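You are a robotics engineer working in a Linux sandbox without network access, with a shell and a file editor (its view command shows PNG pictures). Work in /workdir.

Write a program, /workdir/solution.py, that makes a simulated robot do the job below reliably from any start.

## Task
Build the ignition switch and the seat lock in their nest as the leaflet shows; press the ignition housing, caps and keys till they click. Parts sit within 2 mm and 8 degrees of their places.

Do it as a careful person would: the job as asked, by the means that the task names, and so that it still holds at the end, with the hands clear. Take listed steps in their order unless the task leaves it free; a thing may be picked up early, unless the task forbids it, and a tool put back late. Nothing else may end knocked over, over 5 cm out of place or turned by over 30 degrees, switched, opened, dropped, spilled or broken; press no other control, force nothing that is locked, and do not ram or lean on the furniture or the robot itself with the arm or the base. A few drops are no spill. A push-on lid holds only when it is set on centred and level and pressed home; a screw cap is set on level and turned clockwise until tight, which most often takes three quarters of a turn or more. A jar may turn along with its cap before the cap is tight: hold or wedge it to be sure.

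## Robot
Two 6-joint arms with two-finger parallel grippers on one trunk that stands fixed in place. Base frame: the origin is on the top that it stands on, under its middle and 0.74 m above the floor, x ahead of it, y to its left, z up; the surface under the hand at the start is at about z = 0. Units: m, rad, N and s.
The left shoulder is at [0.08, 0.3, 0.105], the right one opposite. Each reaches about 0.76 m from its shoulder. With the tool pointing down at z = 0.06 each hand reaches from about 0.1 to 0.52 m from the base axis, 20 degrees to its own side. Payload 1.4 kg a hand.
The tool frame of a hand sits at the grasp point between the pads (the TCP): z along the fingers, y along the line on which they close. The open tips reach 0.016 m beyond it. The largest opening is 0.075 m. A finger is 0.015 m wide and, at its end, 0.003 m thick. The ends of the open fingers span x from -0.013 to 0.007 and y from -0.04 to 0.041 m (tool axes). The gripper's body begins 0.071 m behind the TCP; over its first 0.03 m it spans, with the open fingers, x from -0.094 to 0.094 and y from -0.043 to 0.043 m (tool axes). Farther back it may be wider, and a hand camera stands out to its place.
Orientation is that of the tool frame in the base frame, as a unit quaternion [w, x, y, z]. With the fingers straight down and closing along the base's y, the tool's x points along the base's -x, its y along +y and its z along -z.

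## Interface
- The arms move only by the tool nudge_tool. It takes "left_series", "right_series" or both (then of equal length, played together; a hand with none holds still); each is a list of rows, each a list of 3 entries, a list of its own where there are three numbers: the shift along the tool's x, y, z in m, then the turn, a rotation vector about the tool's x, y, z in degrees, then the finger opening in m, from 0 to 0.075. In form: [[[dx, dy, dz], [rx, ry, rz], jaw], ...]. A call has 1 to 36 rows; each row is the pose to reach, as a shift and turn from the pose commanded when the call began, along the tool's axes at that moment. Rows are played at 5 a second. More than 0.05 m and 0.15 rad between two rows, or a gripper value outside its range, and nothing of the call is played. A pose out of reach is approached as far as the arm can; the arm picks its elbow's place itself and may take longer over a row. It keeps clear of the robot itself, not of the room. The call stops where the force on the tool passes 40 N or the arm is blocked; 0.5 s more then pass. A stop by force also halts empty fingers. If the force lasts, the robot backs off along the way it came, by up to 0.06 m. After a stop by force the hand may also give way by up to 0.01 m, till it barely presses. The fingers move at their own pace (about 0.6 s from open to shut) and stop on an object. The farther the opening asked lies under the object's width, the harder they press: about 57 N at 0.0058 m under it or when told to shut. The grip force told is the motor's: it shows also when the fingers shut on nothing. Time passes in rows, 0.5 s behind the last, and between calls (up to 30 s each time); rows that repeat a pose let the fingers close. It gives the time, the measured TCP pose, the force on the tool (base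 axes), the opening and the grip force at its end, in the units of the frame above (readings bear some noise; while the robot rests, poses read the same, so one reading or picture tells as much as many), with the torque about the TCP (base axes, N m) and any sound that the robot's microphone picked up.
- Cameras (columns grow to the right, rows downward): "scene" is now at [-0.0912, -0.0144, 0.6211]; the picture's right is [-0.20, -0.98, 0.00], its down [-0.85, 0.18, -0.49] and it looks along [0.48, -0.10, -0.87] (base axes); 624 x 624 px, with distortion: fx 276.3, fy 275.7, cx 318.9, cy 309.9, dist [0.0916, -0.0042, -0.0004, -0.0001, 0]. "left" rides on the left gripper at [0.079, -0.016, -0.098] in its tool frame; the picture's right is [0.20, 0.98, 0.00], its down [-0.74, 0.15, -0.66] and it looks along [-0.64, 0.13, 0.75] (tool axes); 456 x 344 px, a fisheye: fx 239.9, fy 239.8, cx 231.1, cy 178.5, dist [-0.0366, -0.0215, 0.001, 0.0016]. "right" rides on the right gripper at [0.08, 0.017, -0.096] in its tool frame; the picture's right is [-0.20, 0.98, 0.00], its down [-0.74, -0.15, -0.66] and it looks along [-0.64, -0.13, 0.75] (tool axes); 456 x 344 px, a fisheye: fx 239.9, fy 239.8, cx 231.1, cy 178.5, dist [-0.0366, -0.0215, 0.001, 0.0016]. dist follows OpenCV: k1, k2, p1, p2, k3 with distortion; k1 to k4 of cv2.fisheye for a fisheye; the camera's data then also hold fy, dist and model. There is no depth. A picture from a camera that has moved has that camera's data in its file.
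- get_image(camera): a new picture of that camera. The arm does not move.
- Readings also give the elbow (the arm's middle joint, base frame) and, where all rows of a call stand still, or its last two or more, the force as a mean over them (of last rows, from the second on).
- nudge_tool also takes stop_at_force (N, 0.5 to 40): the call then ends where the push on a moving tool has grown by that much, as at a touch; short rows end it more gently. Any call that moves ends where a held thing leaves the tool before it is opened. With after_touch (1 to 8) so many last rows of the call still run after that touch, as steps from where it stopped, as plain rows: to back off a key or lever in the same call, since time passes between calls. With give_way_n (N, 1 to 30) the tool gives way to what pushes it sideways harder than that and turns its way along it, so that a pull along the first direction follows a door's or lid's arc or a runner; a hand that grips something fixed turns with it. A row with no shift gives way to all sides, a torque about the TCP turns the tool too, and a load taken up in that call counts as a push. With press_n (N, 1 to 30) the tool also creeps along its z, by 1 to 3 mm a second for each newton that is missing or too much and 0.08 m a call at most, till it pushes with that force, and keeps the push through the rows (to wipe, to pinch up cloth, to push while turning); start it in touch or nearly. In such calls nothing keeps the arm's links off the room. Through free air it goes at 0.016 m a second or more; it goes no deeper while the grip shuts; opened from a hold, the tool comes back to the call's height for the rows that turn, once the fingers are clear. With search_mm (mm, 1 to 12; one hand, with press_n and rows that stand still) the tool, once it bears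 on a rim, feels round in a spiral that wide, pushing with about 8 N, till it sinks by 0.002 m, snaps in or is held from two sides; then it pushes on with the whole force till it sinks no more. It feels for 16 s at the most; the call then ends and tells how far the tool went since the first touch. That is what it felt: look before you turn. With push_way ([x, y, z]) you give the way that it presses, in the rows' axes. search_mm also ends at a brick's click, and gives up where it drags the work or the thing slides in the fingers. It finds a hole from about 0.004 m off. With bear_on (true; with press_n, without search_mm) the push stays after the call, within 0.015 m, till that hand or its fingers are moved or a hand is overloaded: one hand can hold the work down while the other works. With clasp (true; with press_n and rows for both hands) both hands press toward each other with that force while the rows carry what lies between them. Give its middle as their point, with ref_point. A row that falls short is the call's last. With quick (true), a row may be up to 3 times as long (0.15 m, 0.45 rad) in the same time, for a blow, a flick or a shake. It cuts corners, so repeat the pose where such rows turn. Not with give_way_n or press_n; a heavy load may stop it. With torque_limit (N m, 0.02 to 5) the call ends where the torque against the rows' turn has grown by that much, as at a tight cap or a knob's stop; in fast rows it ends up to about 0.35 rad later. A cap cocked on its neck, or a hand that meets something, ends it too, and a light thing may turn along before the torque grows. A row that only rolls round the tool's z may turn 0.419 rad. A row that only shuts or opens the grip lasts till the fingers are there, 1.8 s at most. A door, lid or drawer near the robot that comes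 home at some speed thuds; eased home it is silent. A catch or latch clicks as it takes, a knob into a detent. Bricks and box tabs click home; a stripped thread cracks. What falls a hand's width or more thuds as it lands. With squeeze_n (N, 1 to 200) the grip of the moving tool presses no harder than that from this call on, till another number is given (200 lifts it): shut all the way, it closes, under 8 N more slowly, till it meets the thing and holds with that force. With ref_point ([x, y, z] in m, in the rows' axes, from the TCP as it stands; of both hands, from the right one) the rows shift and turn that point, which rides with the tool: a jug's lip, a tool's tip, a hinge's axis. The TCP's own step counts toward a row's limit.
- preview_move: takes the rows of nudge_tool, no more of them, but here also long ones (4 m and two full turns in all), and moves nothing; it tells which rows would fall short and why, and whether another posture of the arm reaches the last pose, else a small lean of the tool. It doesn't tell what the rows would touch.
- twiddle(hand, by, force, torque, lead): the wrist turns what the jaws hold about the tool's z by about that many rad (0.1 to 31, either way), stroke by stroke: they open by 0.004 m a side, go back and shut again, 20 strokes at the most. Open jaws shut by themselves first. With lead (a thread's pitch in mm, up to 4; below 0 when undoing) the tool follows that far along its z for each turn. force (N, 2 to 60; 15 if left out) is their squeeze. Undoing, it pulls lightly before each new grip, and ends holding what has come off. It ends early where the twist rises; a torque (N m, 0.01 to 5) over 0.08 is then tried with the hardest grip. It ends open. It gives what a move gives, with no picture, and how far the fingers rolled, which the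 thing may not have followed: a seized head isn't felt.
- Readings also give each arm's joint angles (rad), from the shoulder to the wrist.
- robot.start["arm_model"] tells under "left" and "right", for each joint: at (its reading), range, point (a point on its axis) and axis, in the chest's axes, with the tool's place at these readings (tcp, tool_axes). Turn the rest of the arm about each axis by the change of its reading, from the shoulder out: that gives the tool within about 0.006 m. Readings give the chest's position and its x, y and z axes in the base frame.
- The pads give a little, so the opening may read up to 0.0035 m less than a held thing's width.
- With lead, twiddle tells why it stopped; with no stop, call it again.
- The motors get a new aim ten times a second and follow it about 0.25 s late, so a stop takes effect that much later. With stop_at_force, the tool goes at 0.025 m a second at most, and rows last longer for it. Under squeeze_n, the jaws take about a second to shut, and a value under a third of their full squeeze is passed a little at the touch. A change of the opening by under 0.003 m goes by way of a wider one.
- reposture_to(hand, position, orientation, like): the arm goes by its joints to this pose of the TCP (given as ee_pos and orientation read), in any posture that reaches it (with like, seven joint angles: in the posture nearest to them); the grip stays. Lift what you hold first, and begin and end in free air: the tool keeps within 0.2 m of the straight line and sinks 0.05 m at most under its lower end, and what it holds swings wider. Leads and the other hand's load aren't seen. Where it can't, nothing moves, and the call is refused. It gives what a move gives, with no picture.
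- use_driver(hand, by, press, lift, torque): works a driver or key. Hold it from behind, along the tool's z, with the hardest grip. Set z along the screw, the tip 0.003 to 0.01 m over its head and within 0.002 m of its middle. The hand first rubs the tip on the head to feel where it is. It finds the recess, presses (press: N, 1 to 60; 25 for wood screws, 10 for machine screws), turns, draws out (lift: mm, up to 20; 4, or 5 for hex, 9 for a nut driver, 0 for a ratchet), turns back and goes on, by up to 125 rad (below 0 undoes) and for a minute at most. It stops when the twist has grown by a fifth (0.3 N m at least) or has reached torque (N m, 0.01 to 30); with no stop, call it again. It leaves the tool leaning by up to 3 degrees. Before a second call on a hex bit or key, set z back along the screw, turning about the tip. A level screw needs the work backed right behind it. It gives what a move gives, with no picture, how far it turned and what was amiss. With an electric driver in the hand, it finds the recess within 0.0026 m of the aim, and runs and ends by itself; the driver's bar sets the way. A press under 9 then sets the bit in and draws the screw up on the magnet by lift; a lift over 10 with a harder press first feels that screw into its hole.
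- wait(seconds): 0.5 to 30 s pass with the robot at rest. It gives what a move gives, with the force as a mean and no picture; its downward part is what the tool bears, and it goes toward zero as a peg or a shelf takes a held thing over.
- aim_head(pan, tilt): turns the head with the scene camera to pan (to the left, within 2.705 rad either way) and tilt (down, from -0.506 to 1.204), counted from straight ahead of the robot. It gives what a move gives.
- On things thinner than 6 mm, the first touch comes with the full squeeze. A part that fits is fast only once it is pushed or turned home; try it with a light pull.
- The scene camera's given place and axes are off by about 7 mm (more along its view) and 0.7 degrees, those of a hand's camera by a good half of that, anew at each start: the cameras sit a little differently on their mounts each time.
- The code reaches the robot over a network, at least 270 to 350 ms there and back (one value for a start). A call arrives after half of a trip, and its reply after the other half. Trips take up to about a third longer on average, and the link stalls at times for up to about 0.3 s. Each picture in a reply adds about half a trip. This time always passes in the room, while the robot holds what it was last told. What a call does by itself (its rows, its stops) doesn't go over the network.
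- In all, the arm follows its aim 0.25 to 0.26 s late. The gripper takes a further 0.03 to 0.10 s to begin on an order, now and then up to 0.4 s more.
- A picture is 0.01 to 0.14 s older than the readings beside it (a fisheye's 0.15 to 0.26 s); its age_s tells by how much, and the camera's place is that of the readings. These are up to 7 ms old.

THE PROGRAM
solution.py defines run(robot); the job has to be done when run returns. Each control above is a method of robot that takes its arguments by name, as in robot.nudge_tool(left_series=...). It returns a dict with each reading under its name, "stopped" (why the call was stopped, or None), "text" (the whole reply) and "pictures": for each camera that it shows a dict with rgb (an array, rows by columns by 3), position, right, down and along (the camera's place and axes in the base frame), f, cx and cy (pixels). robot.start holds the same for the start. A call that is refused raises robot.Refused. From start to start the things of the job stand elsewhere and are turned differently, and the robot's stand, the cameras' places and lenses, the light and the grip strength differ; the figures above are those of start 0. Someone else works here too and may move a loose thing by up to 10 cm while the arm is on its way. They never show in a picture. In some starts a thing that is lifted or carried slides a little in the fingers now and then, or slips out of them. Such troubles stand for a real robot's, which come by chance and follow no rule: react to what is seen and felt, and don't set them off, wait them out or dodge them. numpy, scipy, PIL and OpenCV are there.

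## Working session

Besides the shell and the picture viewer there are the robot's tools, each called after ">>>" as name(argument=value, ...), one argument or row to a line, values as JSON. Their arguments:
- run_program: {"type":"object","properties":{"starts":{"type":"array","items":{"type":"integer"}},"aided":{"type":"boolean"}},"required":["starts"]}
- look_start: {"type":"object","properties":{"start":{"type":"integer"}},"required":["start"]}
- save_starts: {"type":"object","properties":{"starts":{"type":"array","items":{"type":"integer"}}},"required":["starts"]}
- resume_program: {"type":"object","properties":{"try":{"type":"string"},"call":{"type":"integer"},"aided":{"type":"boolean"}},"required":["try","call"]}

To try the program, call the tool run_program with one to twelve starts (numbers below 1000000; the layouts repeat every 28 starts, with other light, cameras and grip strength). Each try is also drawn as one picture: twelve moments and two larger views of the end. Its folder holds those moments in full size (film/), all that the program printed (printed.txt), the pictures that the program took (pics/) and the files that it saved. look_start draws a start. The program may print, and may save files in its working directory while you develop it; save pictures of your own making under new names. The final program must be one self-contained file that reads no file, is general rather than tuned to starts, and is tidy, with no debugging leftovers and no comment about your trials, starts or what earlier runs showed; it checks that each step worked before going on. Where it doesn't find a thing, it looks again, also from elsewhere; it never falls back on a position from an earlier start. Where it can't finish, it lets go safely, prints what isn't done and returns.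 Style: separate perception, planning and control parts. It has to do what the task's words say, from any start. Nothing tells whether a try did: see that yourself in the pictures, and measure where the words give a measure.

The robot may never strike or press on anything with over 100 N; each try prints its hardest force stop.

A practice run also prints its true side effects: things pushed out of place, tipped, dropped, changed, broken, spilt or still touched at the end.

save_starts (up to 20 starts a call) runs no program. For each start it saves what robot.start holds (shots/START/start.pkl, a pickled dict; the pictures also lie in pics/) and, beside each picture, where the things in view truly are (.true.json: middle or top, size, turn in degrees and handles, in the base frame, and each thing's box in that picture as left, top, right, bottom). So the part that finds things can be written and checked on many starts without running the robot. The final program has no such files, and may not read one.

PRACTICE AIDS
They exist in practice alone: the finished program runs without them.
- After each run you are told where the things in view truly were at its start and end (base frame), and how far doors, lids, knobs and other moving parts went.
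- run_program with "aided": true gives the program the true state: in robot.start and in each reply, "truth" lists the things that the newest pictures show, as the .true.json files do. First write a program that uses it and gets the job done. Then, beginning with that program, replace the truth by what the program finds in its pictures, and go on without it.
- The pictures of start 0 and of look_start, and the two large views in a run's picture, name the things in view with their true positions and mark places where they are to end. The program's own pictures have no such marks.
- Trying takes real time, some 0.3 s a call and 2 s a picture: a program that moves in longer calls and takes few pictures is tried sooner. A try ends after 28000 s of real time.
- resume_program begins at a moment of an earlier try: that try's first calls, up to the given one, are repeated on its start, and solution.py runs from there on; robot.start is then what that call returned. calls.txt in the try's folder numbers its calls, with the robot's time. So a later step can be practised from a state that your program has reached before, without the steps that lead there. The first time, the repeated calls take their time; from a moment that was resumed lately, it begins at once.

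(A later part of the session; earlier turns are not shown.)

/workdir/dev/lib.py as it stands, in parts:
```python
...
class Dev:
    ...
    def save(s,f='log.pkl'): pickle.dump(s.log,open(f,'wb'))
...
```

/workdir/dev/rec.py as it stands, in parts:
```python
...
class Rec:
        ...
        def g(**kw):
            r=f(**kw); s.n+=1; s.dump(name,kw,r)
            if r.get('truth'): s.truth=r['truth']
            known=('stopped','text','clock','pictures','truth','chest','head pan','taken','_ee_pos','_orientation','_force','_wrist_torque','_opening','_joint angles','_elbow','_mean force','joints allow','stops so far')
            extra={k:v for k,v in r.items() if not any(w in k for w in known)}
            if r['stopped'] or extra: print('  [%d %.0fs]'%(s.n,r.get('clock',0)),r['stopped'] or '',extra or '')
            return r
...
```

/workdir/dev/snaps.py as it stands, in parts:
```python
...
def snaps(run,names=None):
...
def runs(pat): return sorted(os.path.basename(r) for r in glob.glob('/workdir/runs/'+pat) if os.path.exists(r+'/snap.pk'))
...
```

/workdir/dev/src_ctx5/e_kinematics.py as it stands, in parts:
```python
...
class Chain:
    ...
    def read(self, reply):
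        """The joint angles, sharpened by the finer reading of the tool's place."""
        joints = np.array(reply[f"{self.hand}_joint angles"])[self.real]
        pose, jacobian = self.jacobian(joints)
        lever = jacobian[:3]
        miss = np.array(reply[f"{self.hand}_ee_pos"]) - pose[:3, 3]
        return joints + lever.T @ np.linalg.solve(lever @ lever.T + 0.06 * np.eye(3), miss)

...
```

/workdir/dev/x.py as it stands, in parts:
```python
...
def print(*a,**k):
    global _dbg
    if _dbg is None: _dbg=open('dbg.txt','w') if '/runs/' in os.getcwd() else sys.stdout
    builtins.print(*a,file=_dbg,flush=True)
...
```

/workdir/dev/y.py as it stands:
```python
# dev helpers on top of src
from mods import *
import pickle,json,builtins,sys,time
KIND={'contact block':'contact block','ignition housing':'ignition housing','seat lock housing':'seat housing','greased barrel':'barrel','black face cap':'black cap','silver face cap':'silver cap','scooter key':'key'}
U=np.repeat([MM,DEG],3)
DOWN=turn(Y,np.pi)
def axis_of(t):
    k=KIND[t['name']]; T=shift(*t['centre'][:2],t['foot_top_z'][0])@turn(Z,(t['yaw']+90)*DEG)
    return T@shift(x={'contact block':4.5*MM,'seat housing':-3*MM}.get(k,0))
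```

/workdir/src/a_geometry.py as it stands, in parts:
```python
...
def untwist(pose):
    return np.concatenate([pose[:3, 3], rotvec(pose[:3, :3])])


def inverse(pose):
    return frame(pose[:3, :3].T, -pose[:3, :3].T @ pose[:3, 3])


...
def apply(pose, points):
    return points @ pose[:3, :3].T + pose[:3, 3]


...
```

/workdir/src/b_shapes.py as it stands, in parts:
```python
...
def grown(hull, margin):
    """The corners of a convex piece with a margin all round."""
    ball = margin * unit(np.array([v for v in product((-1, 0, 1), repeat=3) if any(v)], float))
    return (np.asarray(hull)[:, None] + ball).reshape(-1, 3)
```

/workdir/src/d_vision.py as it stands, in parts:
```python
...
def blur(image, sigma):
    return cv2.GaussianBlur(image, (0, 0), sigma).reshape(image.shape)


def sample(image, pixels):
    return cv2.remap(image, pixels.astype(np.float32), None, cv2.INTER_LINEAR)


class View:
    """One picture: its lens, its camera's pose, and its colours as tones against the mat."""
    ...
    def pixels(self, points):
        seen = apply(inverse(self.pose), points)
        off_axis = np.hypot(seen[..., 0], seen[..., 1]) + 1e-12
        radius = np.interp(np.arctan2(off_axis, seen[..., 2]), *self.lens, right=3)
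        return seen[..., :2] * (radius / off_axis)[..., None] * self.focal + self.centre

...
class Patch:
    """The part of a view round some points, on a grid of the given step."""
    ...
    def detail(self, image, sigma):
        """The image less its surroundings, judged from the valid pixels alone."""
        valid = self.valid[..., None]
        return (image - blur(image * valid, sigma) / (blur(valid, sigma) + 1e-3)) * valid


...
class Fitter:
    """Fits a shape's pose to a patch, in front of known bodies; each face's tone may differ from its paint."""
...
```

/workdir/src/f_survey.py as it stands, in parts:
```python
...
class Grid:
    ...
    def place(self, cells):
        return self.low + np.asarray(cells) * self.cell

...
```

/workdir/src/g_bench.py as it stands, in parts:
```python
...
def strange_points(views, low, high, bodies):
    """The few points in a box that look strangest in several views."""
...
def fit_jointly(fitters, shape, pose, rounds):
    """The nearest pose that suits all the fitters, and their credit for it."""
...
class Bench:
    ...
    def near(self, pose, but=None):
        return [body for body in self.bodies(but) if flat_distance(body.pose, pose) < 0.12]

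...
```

```bash
cd /workdir/runs; for s in 20 21; do echo "--- $s"; grep -v 'sight\|look at\|examine.*BLANK' 017_start$s/dbg.txt | cut -c1-140 | tail -n +3 | grep -v '^  examine' | head -70; done
```

```text
--- 20
== contact block call 24 74s
 grip left cost 1.2 lean -0 > 0  130s
  pinpoint #41 True 0.88 {err [ 1.7  1.4 -0.1] yaw -0 tilt 0/0}
  taken #44 open 37.9 0.87 [ 0.6 -2.1  0.6  0.9  0.2 -0.4] {err [ 0.9 -0.8 -1.2] yaw -1 tilt 1/0}
DROP off {err [ 1.  2. 50.] yaw -6 tilt 0/0}
!! contact block: dropped on purpose; trying again
  locate nest [52, 54, 56]
   candidate 48.7 like 0.51 room 0 [15. 50. 16.] {err [ 0.8  9.4 -5.8] yaw 111 tilt 62/0} 29s
   candidate 24.3 like 0.40 room 0 [16. 24. 13.] {err [  2.1 -17.4  -9.1] yaw -135 tilt 54/0} 29s
   candidate 0.1 like 0.18 room 0 [-73. -33.   6.] {err [-87.  -74.  -16.2] yaw -20 tilt 26/0} 25s
   candidate 27.3 like 0.34 room 0 [ 9. 34. 19.] {err [-5.3 -6.9 -3.1] yaw 169 tilt 20/0} 19s
  pinpoint #62 False 0.33 {err [35.1  3.1 -8.8] yaw 67 tilt 129/0}
survey ['nest', 'leaflet', 'barrel stand', 'key holder'] 2 []
  pinpoint #80 True 0.48 {err [  10.1 -164.   -19.4] yaw 71 tilt 178/0}
 grip right cost 25.0 lean 42 > -42 STOPOVER 337s
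  pinpoint #84 True 0.45 {err [  11.8 -163.6  -19.3] yaw 76 tilt 178/0}
  pinpoint #86 True 0.48 {err [  13.  -162.6  -19.7] yaw 83 tilt 177/0}
  pinpoint #88 True 0.51 {err [  14.2 -161.8  -20.1] yaw 89 tilt 177/0}
  taken #91 open 26.9 0.56 [ 0.2  0.1 -0.5 -1.3 -0.6 -2. ] {err [  14.6 -160.9  -18.8] yaw 92 tilt 176/0}
  in hand #94 0.17  [ 0.1 -0.3  0.1 -0.2 -0.3 -1.5] {err [-114.7 -292.3   11.1] yaw 172 tilt 93/0} T [-198.8 -118.3 -195.5]
  in hand #98 0.11 SLID open 26.9 [ 0.1 -0.  -0.7  0.  -1.2  0.7] {err [-111.9 -289.3    5.5] yaw 170 tilt 93/0} T [-194.  -112.1 -197.9]
  in hand #102 0.17  [ 0.1 -0.2 -0.  -0.2  0.1 -1.5] {err [-112.3 -290.1    7.9] yaw 174 tilt 92/0} T [-189.7 -115.5 -201.6]
  in hand #106 0.19  [-0.1 -0.1 -0.   0.   0.  -1. ] {err [-114.7 -291.     6.7] yaw 174 tilt 91/0} T [-189.7 -112.2 -205.9]
  [109 398s] stopped in row 5 (right hand): the force on the tool passed its limit at 42 N (the readings are from after the stop); the comma
!! contact block: stopped in row 5 (right hand): the force on the tool passed its limit at 42 N (the readings are from after the stop); the 
  in hand #112 0.27  [ 0.1 -0.3  0.1  0.   0.4 -0.8] {err [ -65.6 -339.5    5.9] yaw -15 tilt 99/0} T [250.3  60.6 248.8]
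  in hand #116 0.04 SLID open 26.9 [-1.3  1.5 -3.6  0.2 -0.5  5.9] {err [ -62.8 -343.8   -0.8] yaw -23 tilt 100/0} T [262.3  56.9 238.1]
  in hand #120 0.06  [-0.   0.3 -0.1  0.  -0.1 -0.8] {err [ -63.6 -340.4    0.2] yaw -16 tilt 100/0} T [249.3  82.8 239.2]
 aligned [-2.3 -2.2  0.1 -0.3 -0.2 -0.6] 422s
  lowered False [-1.5 -2.6 -0.2 -0.  -0.  -0.3]
survey ['nest', 'leaflet', 'barrel stand', 'key holder'] 2 [[-42, -328]]
!! contact block: the contact block keeps changing its place; trying again
survey ['nest', 'leaflet', 'barrel stand', 'key holder'] 2 [[-42, -328]]
!! contact block: the contact block keeps changing its place; trying again
!! contact block: the contact block keeps changing its place; trying again
 grip right cost 22.9 lean -40 > 42 STOPOVER 831s
  pinpoint #183 True 0.52 {err [ -63.  -365.7  -15.5] yaw 22 tilt 180/0}
  pinpoint #186 False 0.32 {err [ -63.  -365.7  -15.5] yaw 22 tilt 180/0}
!! contact block: the contact block is no longer there; trying again
!! contact block: no grip on the contact block can be reached; trying again
 grip right cost 20.2 lean -16 > 40 STOPOVER 947s
  pinpoint #204 True 0.76 {err [ -61.  -360.5   -8.9] yaw -113 tilt 144/0}
!! contact block: the grip on the contact block has the wrong width; trying again
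  pinpoint #216 True 0.73 {err [ -61.1 -363.1  -18.7] yaw 117 tilt 178/0}
survey ['nest', 'leaflet', 'barrel stand', 'key holder'] 2 []
  [243 1134s]  {'right hand out of reach, approached as far as the arm can': "row 33 (row 33: the arm would meet the robot's body; short by 
!! contact block: the right arm fell short; trying again
survey ['nest', 'leaflet', 'barrel stand', 'key holder'] 2 []
  [258 1184s]  {'right hand out of reach, approached as far as the arm can': "row 8 (row 8: the arm would meet the robot's body; short by 0.
!! contact block: the right arm fell short; trying again
survey ['nest', 'leaflet', 'barrel stand', 'key holder'] 2 []
  [267 1214s]  {'right hand out of reach, approached as far as the arm can': "row 31 (row 31: the arm would meet the robot's body; short by 
!! contact block: the right arm fell short; trying again
survey ['nest', 'leaflet', 'barrel stand', 'key holder'] 2 []
  [286 1278s]  {'right hand out of reach, approached as far as the arm can': "row 25 (row 25: the arm would meet the robot's body; short by 
!! contact block: the right arm fell short; trying again
survey ['nest', 'leaflet', 'barrel stand', 'key holder'] 2 []
  [310 1358s]  {'right hand out of reach, approached as far as the arm can': 'row 18 (row 18: joint 4 at its end (1 is at the shoulder); sho
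!! contact block: the right arm fell short; trying again
survey ['nest', 'leaflet', 'barrel stand', 'key holder'] 2 []
  [333 1430s]  {'right hand out of reach, approached as far as the arm can': "row 27 (row 27: the arm would meet the robot's body; short by 
!! contact block: the right arm fell short; trying again
survey ['nest', 'leaflet', 'barrel stand', 'key holder'] 2 []
  [356 1519s]  {'left hand out of reach, approached as far as the arm can': "row 32 (row 32: the arm would meet the robot's body; short by 0
!! contact block: the left arm fell short; trying again
!! Stopped: the contact block could not be built in.  Not done: contact block, ignition housing, seat lock housing, ignition barrel, seat lo
END 1530s
--- 21
== contact block call 24 74s
 grip left cost 0.7 lean -0 > 0  179s
  pinpoint #51 True 0.89 {err [ 0.7  2.4 -0.2] yaw 1 tilt 0/0}
  taken #54 open 37.8 0.82 [ 0.5 -0.7  0.4  0.8  0.  -1.2] {err [ 1.   1.7 -0.7] yaw -0 tilt 1/0}
DROP mat {err [  41.6 -126.3   79.3] yaw -40 tilt 39/90}
!! contact block: dropped on purpose; trying again
!! contact block: no grip on the contact block can be reached; trying again
  pinpoint #68 True 0.92 {err [0.5 3.6 1.1] yaw -90 tilt 90/90}
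 grip left cost 10.8 lean 40 > -42 STOPOVER 248s
  pinpoint #72 True 0.94 {err [0.3 3.7 1.1] yaw -90 tilt 90/90}
  taken #75 open 28.4 0.9 [-0.2 -0.   0.1 -0.1 -0.   0.2] {err [0.4 4.  1.3] yaw -90 tilt 90/90}
  in hand #78 0.95  [ 0.1 -0.   0.1 -0.  -0.7  0.4] {err [-1.3 -0.  -1.3] yaw -1 tilt 9/9} T [-1.1  4.  19.1]
  in hand #82 0.96  [ 0.   0.  -0.   0.  -0.1 -0.1] {err [-0.7  0.5 -1.6] yaw -1 tilt 8/8} T [-0.4  3.5 19.3]
 aligned [-0.6 -0.   3.  -0.   0.1  0.2] 275s
  lowered True [ 1.8  0.2 -0.8 -0.  -0.2  0.1]
 grip right cost 1.4 lean -0 > 0  308s
  pinpoint #94 True 0.93 {err [ 0.   0.3 -1.1] yaw -1 tilt 0/0}
  taken #97 open 37.8 0.88 [ 0.5  0.1  0.1 -0.2  0.2  0.3] {err [-0.1  0.2 -1.3] yaw 0 tilt 0/0}
  in hand #100 0.92  [-0.   0.1  0.1  0.   0.1  0.5] {err [ 0.2  1.  -0.8] yaw -0 tilt 0/1} T [ 1.6 -0.3 13. ]
  in hand #104 0.91  [-0.   0.  -0.   0.  -0.1  0.1] {err [ 0.4  0.6 -0.8] yaw -1 tilt 0/1} T [ 1.2 -0.  13. ]
  in hand #108 0.91  [-0.1 -0.   0.1  0.  -0.2  0.1] {err [ 0.2  0.4 -0.6] yaw -1 tilt 0/1} T [ 0.8 -0.3 13.2]
  in hand #110 0.9  [ 0.1 -0.  -0.   0.   0.1  0.4] {err [ 0.6  1.2 -1.1] yaw -1 tilt 0/0} T [ 1.6  0.1 12.6]
 aligned [ 0.1  0.1  8.4 -0.  -0.1 -0.4] 350s
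  lowered True [ 0.7  0.8 -0.6  0.1 -0.2 -0.1]
 inserted True [ 0.7  0.8 -0.6  0.1 -0.2 -0.1] 353s
  in nest #114 0.92 vis 1.00 [ 0.4  0.   0.6 -0.1  0.4  0.9] {err [-0.1 -0.   0.1] yaw -0 tilt 0/0}
== ignition housing call 114 356s
 grip right cost 0.2 lean 0 > 0  361s
  pinpoint #120 True 0.75 {err [-0.8  0.1 -0.6] yaw -1 tilt 0/0}
  pinpoint #122 True 0.72 {err [-1.   0.1 -0.9] yaw -1 tilt 0/0}
  taken #125 open 26.8 0.65 [ 0.8  0.4  0.3 -0.2  0.2  0.8] {err [-0.5  1.3 -1.2] yaw -0 tilt 0/0}
DROP mat {err [ 33.4 -30.7  79.2] yaw -23 tilt 53/90}
!! ignition housing: dropped on purpose; trying again
 grip left cost 10.1 lean -15 > 42 STOPOVER 469s
  pinpoint #145 True 0.58 {err [-0.5 -0.   1. ] yaw 81 tilt 87/90}
  taken #148 open 26.8 0.53 [ 0.5 -1.1  1.1 -0.9  0.2  0.2] {err [-1.3 -0.3 -0.2] yaw 82 tilt 87/91}
  in hand #151 0.48  [0.3 0.3 0.2 0.1 0.8 0.9] {err [-3.1 -0.7  0.8] yaw 8 tilt 30/33} T [-0.   2.8 12.9]
  in hand #155 0.51  [-0.1  0.  -0.2  0.  -1.   0.8] {err [-1.7 -0.2  0.8] yaw 8 tilt 27/31} T [-0.4  1.4 12.9]
 aligned [-1.1  0.7  1.1  0.3 -0.9 -0.3] 497s
  lowered True [-0.3  0.9  1.3 -0.1 -0.4  0.3]
 grip right cost 0.5 lean -0 > 0  523s
  pinpoint #167 True 0.76 {err [ 1.1  0.2 -0.4] yaw -0 tilt 0/0}
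  taken #170 open 26.6 0.79 [ 0.5 -0.   0.1 -0.2  0.2  1.1] {err [ 0.7  0.4 -0.9] yaw 0 tilt 0/0}
  in hand #173 0.74  [-0.  -0.1  0.1  0.   0.1 -0.1] {err [ 0.7  0.9 -0. ] yaw 1 tilt 0/0} T [-0.2 -0.6 10.6]
  in hand #177 0.75  [-0.  -0.1 -0.   0.  -0.1  0.1] {err [0.7 0.2 0. ] yaw 1 tilt 0/0} T [-0.6 -0.1 10.6]
  in hand #181 0.91  [-0.  -0.  -0.   0.  -0.1  0.6] {err [0.5 0.5 0.6] yaw -1 tilt 0/0} T [-0.5 -0.5 11.2]
  in hand #185 0.72  [-0.   0.1  0.1 -0.   0.2 -0.2] {err [ 0.6 -0.  -0.6] yaw 0 tilt 0/0} T [-0.9  0.1 10.1]
  in hand #189 0.78  [ 0.1 -0.1 -0.1 -0.  -0.  -0.3] {err [0.1 0.5 0.4] yaw 0 tilt 0/0} T [-0.8 -0.7 11. ]
 aligned [-0.9  0.4 13.9 -0.2 -0.   0.5] 575s
  [190 580s] stopped in row 2 (right hand): it sank and bears again, or is held from two sides; the commanded pose is now the measured one {
 inserted True [ 0.1  0.3  0.6  0.2 -0.2  0.5] 581s
== seat lock housing call 193 584s
 grip right cost 0.4 lean -0 > 0  588s
  pinpoint #198 True 0.74 {err [-0.3 -0.   0.1] yaw 1 tilt 0/0}
  taken #201 open 20.7 0.78 [ 0.2  0.6  0.3 -0.   0.1  0.7] {err [-0.   0.2 -0.6] yaw 1 tilt 0/0}
DROP off {err [ 1.1 -1.4 45.8] yaw 0 tilt 0/0}
!! seat lock housing: dropped on purpose; trying again
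  locate nest [209, 211, 213]
   candidate 2.7 like 0.70 room 0 [ 21. -58.   2.] {err [ 42.7 -17.9 -25.4] yaw 90 tilt 93/0} 35s
   candidate 7.1 like 0.37 room 0 [-16. -30.  16.] {err [  5.6  10.  -10.5] yaw -140 tilt 150/0} 40s
   candidate 2.8 like 0.20 room 0 [ 17. -24.  12.] {err [ 39.4  16.4 -14.6] yaw 35 tilt 137/0} 41s
   candidate 2.4 like 0.17 room 0 [ -5. -44.  20.] {err [16.7 -3.6 -7.4] yaw -128 tilt 6/0} 25s
survey ['nest', 'leaflet', 'barrel stand', 'key holder'] 2 [[330, -368]]
  [271 905s]  {'right hand out of reach, approached as far as the arm can': 'row 3 (row 3: the arm would meet the other arm; short by 0.013 
!! seat lock housing: the right arm fell short; trying again
survey ['nest', 'leaflet', 'barrel stand', 'key holder'] 2 [[330, -368]]
  [296 1009s]  {'right hand out of reach, approached as far as the arm can': "row 8 (row 8: the arm would meet the robot's body; short by 0.
!! seat lock housing: the right arm fell short; trying again
survey ['nest', 'leaflet', 'barrel stand', 'key holder'] 2 []
  [323 1121s]  {'right hand out of reach, approached as far as the arm can': 'row 2 (row 2: joint 4 at its end (1 is at the shoulder); short
```

```bash
cd /workdir/dev; cat >> snaps.py <<'EOF'
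def locs(pat):
    "recorded fixture searches: run, bench, views, kind, name, likely, truth"
    for run in runs(pat):
        L=None
        for _,b,v0,(metas,kind,name,likely) in snaps(run,['locate']):
            L=L or rec.read(run); V=[]
            for m in metas:
                v=View(L[m['n']][2]['pictures'][m['stance'].hand]); v.__dict__.update(m); b.calibration.place(v); V.append(v)
            for n,(s,p) in list(b.fixtures.items()): b.fixtures[n]=Body(SHAPES[n],p)
            b.built=[Body(SHAPES[st.kind],x.pose) for st,x in zip(STEPS,b.built)]
            T=[t for t in v0.truth if t[0]==kind]; T=min(T,key=lambda t:np.linalg.norm(t[3]-b.fixtures[name].pose[:3,3])) if T else None
            yield run,b,V,kind,name,likely,T
EOF
cat > l2.py <<'EOF'
from snaps import *
ims=[]
for run,b,V,kind,name,likely,T in list(locs(sys.argv[1]))[int(sys.argv[2]):int(sys.argv[3])]:
    print(run,kind,name,(T[3]/MM).round(),T[2])
    shape,pose=b.fixtures[name]; c=apply(pose,shape.corners); bodies=b.near(pose)
    for v in V:
        im=v.rgb.astype(np.uint8).copy()
        for p in strange_points(V,c.min(0)+np.array([-30,-30,3])*MM,c.max(0)+np.array([30,30,50])*MM,bodies): cv2.circle(im,tuple(v.pixels(p).astype(int)),2,(255,0,0),-1)
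        cv2.circle(im,tuple(v.pixels(T[3]).astype(int)),1,(0,255,0),-1); ims.append(cv2.resize(im[:270],None,fx=1.2,fy=1.2))
from PIL import Image
Image.fromarray(np.vstack([np.hstack(ims[i:i+3]) for i in range(0,len(ims),3)])).save('/tmp/a.png')
EOF
python l2.py '017*' 0 3; grep -c locate ../runs/017*/dbg.txt; grep examine ../runs/017_start20/dbg.txt | sed -n 8,22p | cut -c1-170
```

```text
017_start20 contact block nest [14. 41. 22.] 0
017_start21 seat housing nest [-22. -40.  27.] 0
../runs/017_start20/dbg.txt:1
../runs/017_start21/dbg.txt:1
  examine #37 [138. 134.] d 78 contac 0.93 silver 0.56 barrel 0.39 {err [ 1.5  1.1 -0.2] yaw -1 tilt 0/0}
  examine #59 [14. 43.] d 112 contac 0.70 {err [35.1  3.1 -8.8] yaw 67 tilt 129/0}
  examine #64 [49. 44.] d 106 barrel 0.08 BLANK
  examine #72 [  20. -118.] d 97 contac 0.61 black  0.58 igniti 0.48 {IS black cap err [7.8 6.4 4.6] yaw 129 tilt 140/0}
  examine #74 [  33. -113.] d 101 black  0.68 contac 0.66 barrel 0.22 {err [-0.2  0.9 -0.6] yaw -4 tilt 0/0}
  examine #77 [  25. -110.] d 29 contac 0.51 black  0.50 silver 0.34 {IS black cap err [-1.7 -3.3 -0. ] yaw -7 tilt 180/0}
  examine #125 [ -49. -300.] d 108 black  0.73 contac 0.71 igniti 0.35 {err [-0.9 -0.1  0.2] yaw -3 tilt 0/180}
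  examine #127 [ -42. -315.] d 71 black  0.71 contac 0.63 silver 0.34 {err [-2.5 -0.   0.1] yaw -3 tilt 0/180}
  examine #129 [ -44. -316.] d 65 contac 0.69 black  0.68 silver 0.35 {IS black cap err [-1.4  8.1  6.9] yaw 11 tilt 140/180}
  examine #131 [ -46. -316.] d 6 black  0.53 contac 0.34 seat h 0.13 {err [-0.7 -1.1 -1.1] yaw -3 tilt 0/180}
  examine #137 [ -42. -328.] d 80 black  0.73 contac 0.72 igniti 0.33 {err [-2.  -0.3 -0. ] yaw -3 tilt 0/180}
  examine #139 [ -45. -316.] d 49 black  0.61 contac 0.60 igniti 0.33 {err [-1.  -0.2 -0.5] yaw -3 tilt 0/180}
  examine #141 [ -46. -317.] d 98 black  0.63 igniti 0.61 contac 0.47 {err [-0.7  0.7 -0.6] yaw -3 tilt 0/180}
  examine #143 [ -47. -324.] d 17 black  0.47 contac 0.34 silver 0.20 {err [-0.7 -1.4 -0.8] yaw -3 tilt 0/180}
  examine #146 [ -42. -268.] d 57 contac 0.40 igniti 0.33 seat h 0.31 BLANK
```

View /tmp/a.png

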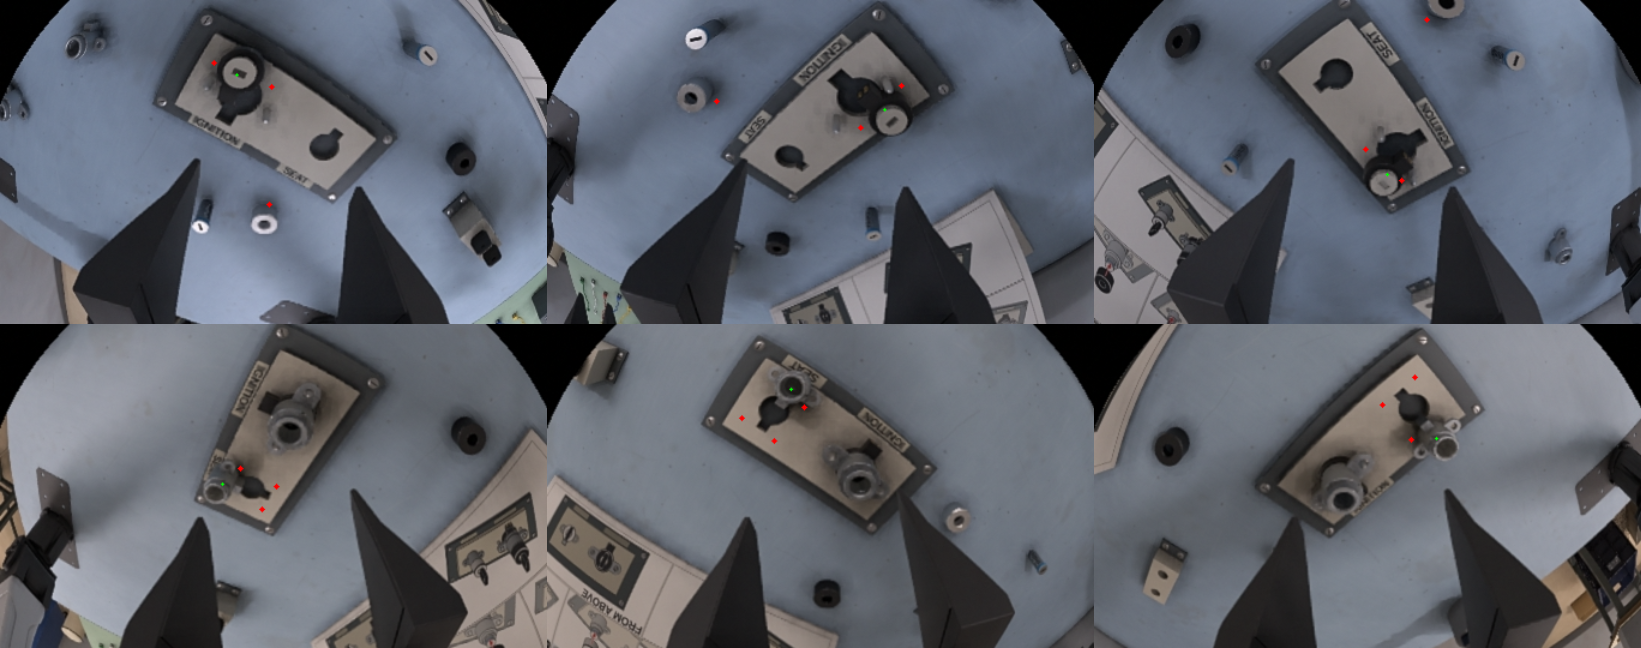

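```bash
cd /workdir/dev; cat > l3.py <<'EOF'
from snaps import *
from PIL import Image
def anomaly(view,corners,bodies):
    patch=Patch(view,corners,0,1.0,view.fingers); scene=Fitter(patch,bodies); near=np.ones((5,5))
    light=np.log(sample(blur(view.rgb,.7),patch.grid)+8); seen=np.dstack([light.mean(2),light[...,0]-light[...,2]]).astype(np.float32)
    key=np.round(scene.far_tones[...,0]*20)*100+np.round(scene.far_tones[...,1]*20)
    exp=seen.copy(); valid=patch.valid>0
    for f in np.unique(scene.far_face):
        a=scene.far_face==f
        if (a&valid).any(): exp[a]=np.median(seen[a&valid],axis=0)
    hue=np.abs(seen[...,1]-np.clip(seen[...,1],cv2.erode(exp[...,1],near),cv2.dilate(exp[...,1],near)))
    br=seen[...,0]-np.clip(seen[...,0],cv2.erode(exp[...,0],near),cv2.dilate(exp[...,0],near))
    d=np.abs(patch.detail(seen[...,:1],2.5))[...,0]; e=cv2.dilate(np.abs(patch.detail(blur(exp[...,:1],1),2.5))[...,0],near)
    return patch,hue*valid,br*valid,np.maximum(d-1.5*e,0)*valid,seen
rows=[]
for run,b,V,kind,name,likely,T in list(locs(sys.argv[1]))[int(sys.argv[2]):int(sys.argv[3])]:
    shape,pose=b.fixtures[name]; c=apply(pose,shape.corners); bodies=b.near(pose)
    for v in V[:2]:
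        p,h,br,d,seen=anomaly(v,np.vstack([grown(c,.03)]),bodies); g=lambda a:np.dstack([np.clip(a*255,0,255).astype(np.uint8)]*3)
        ims=[sample(v.rgb,p.grid).astype(np.uint8),g(h/.2),g(.5+br/2),g(d/.2)]
        rows.append(np.hstack([np.pad(i[:250,:380],((0,max(0,250-i.shape[0])),(0,max(0,380-i.shape[1])),(0,0))) for i in ims]))
    sh=SHAPES[kind]; F=[Fitter(Patch(v,apply(T[1],sh.corners),6,.8,v.fingers),bodies) for v in V]; t0=time.time(); m=fit_jointly(F,sh,T[1],5)
    print(kind,m.score,[round(f.explained/f.bare,2) for f in F],(untwist(inverse(T[1])@m.pose)/U).round(1),time.time()-t0)
Image.fromarray(np.vstack(rows)).save('/tmp/a.png')
EOF
python l3.py '017*' 0 3
```

```text
contact block 111.07953232969348 [np.float64(0.96), np.float64(0.94), np.float64(0.94)] [-0.  -0.5  0.2 -0.4  0.9 -0.4] 0.3273966312408447
seat housing 36.226145392843414 [np.float64(0.83), np.float64(0.79), np.float64(0.84)] [ 0.3 -0.5 -0.  -0.2 -0.2 -0.7] 0.37097954750061035
```

View /tmp/a.png

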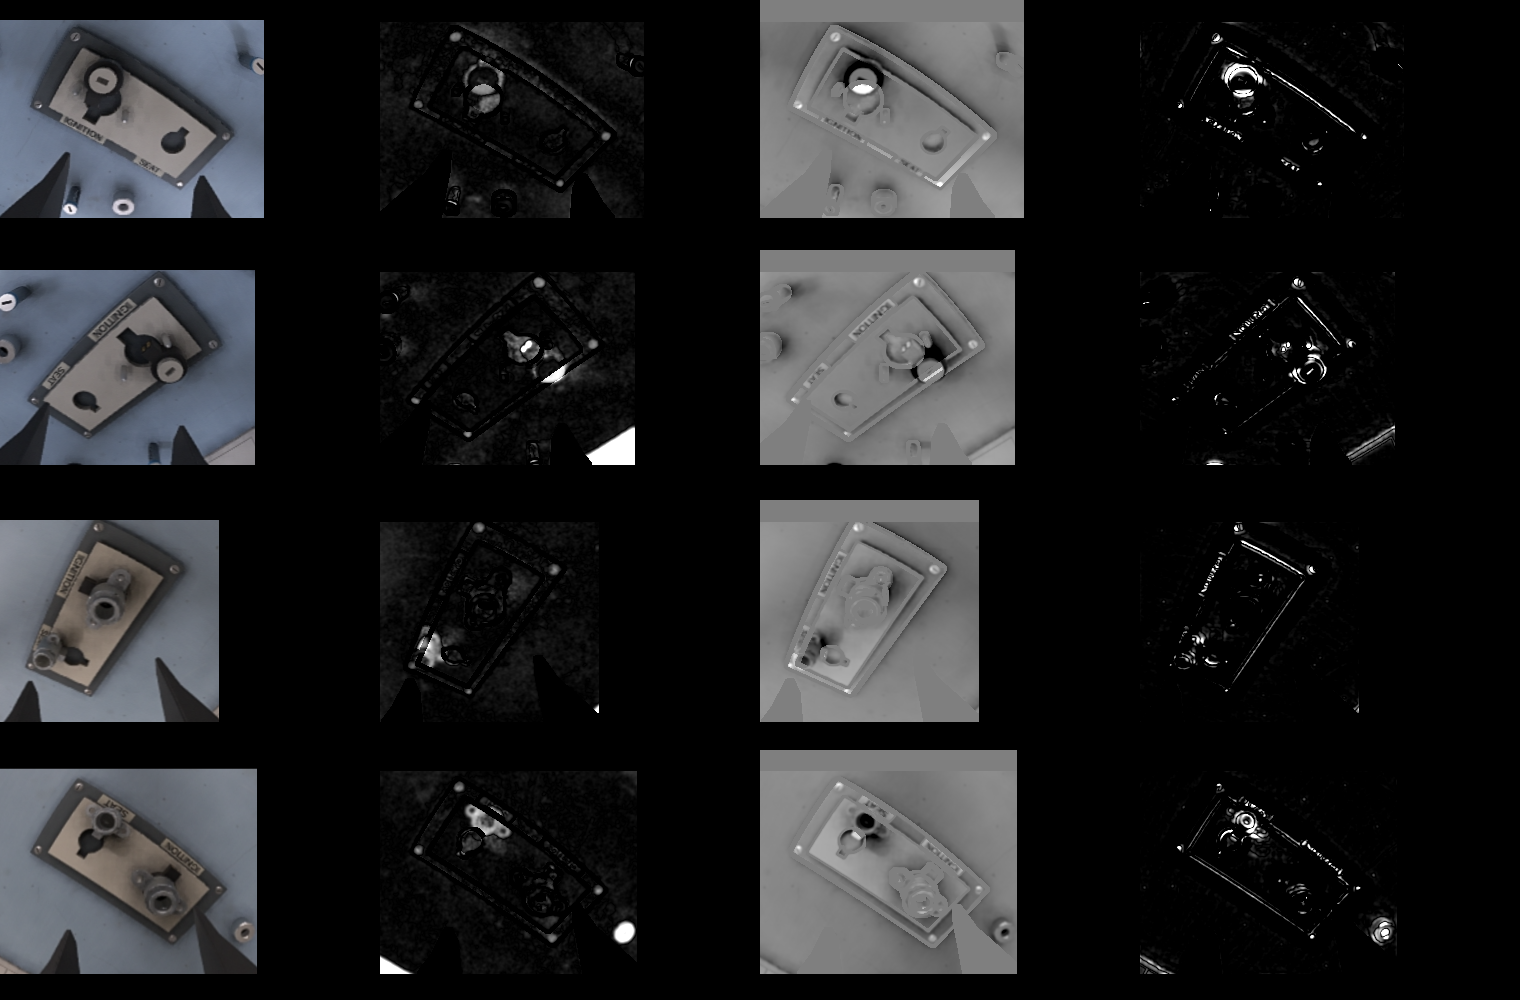

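```bash
cd /workdir; ls; ls dev | head -100; wc -l src/*.py; cat dev/mods.py; cat solution.py; nproc; free -g
```

```text
dev
pics
runs
shots
solution.py
src
start0
__pycache__
a1.py
ba.py
cam.py
core0.py
e1.py
e2.py
ed.py
feas.py
geom.json
geom.py
k0.py
k10.py
k11.py
k12.py
k13.py
k14.py
k15.py
k16.py
k4.py
k5.py
k6.py
k7.py
k8.py
k9.py
kin1.py
kin2.py
kin3.py
l1.py
l2.py
l3.py
lay.py
lib.py
mods.py
mounts.pkl
n1.py
nestba.py
nestfit.py
nestfits.pkl
nestfits2.pkl
old.py
p1.py
p2.py
p3.py
p4.py
p5.py
p6.py
plot.py
pr1.py
pr2.py
pr3.py
q1.py
q2.py
q3.py
q4.py
q5.py
q6.py
q7.py
r1.py
r2.py
rec.py
s1.py
s2.py
s3.py
s4.py
sc.py
show.py
snaps.py
src_ctx3
src_ctx4
src_ctx5
st1.py
t1.py
t2.py
t3.py
t4.py
t5.py
t6.py
t7.py
t8.py
v1.py
v2.py
v3.py
w.py
x.py
y.py
   123 src/a_geometry.py
   164 src/b_shapes.py
   100 src/c_models.py
   259 src/d_vision.py
   244 src/e_kinematics.py
   111 src/f_survey.py
   602 src/g_bench.py
   392 src/h_planning.py
   185 src/i_control.py
   356 src/j_job.py
  2536 total
# loads src modules into one namespace
import glob,os
def text(upto='z'): return ''.join(open(f).read() for f in sorted(glob.glob('/workdir/src/*.py')) if os.path.basename(f)[0]<=upto)
for _f in sorted(glob.glob('/workdir/src/*.py')): exec(compile(open(_f).read(),_f,'exec'))
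np.set_printoptions(precision=2,suppress=True,linewidth=190)
cv2.setNumThreads(1)
import sys; sys.path.insert(0,'/workdir/dev')
import w, numpy as np
def run(robot):
    seed=int(abs(robot.start['left_ee_pos'][2])*1e4+abs(robot.start['right_ee_pos'][2])*1e7); w.G.rng=rng=np.random.default_rng(seed)
    w.G.plan={st.name:[str(rng.choice(['mat','mat','home','near','off']))] for st in w.STEPS}
    w.run(robot)
2
               total        used        free      shared  buff/cache   available
Mem:               3           0           3           0           0           3
Swap:              0           0           0
```

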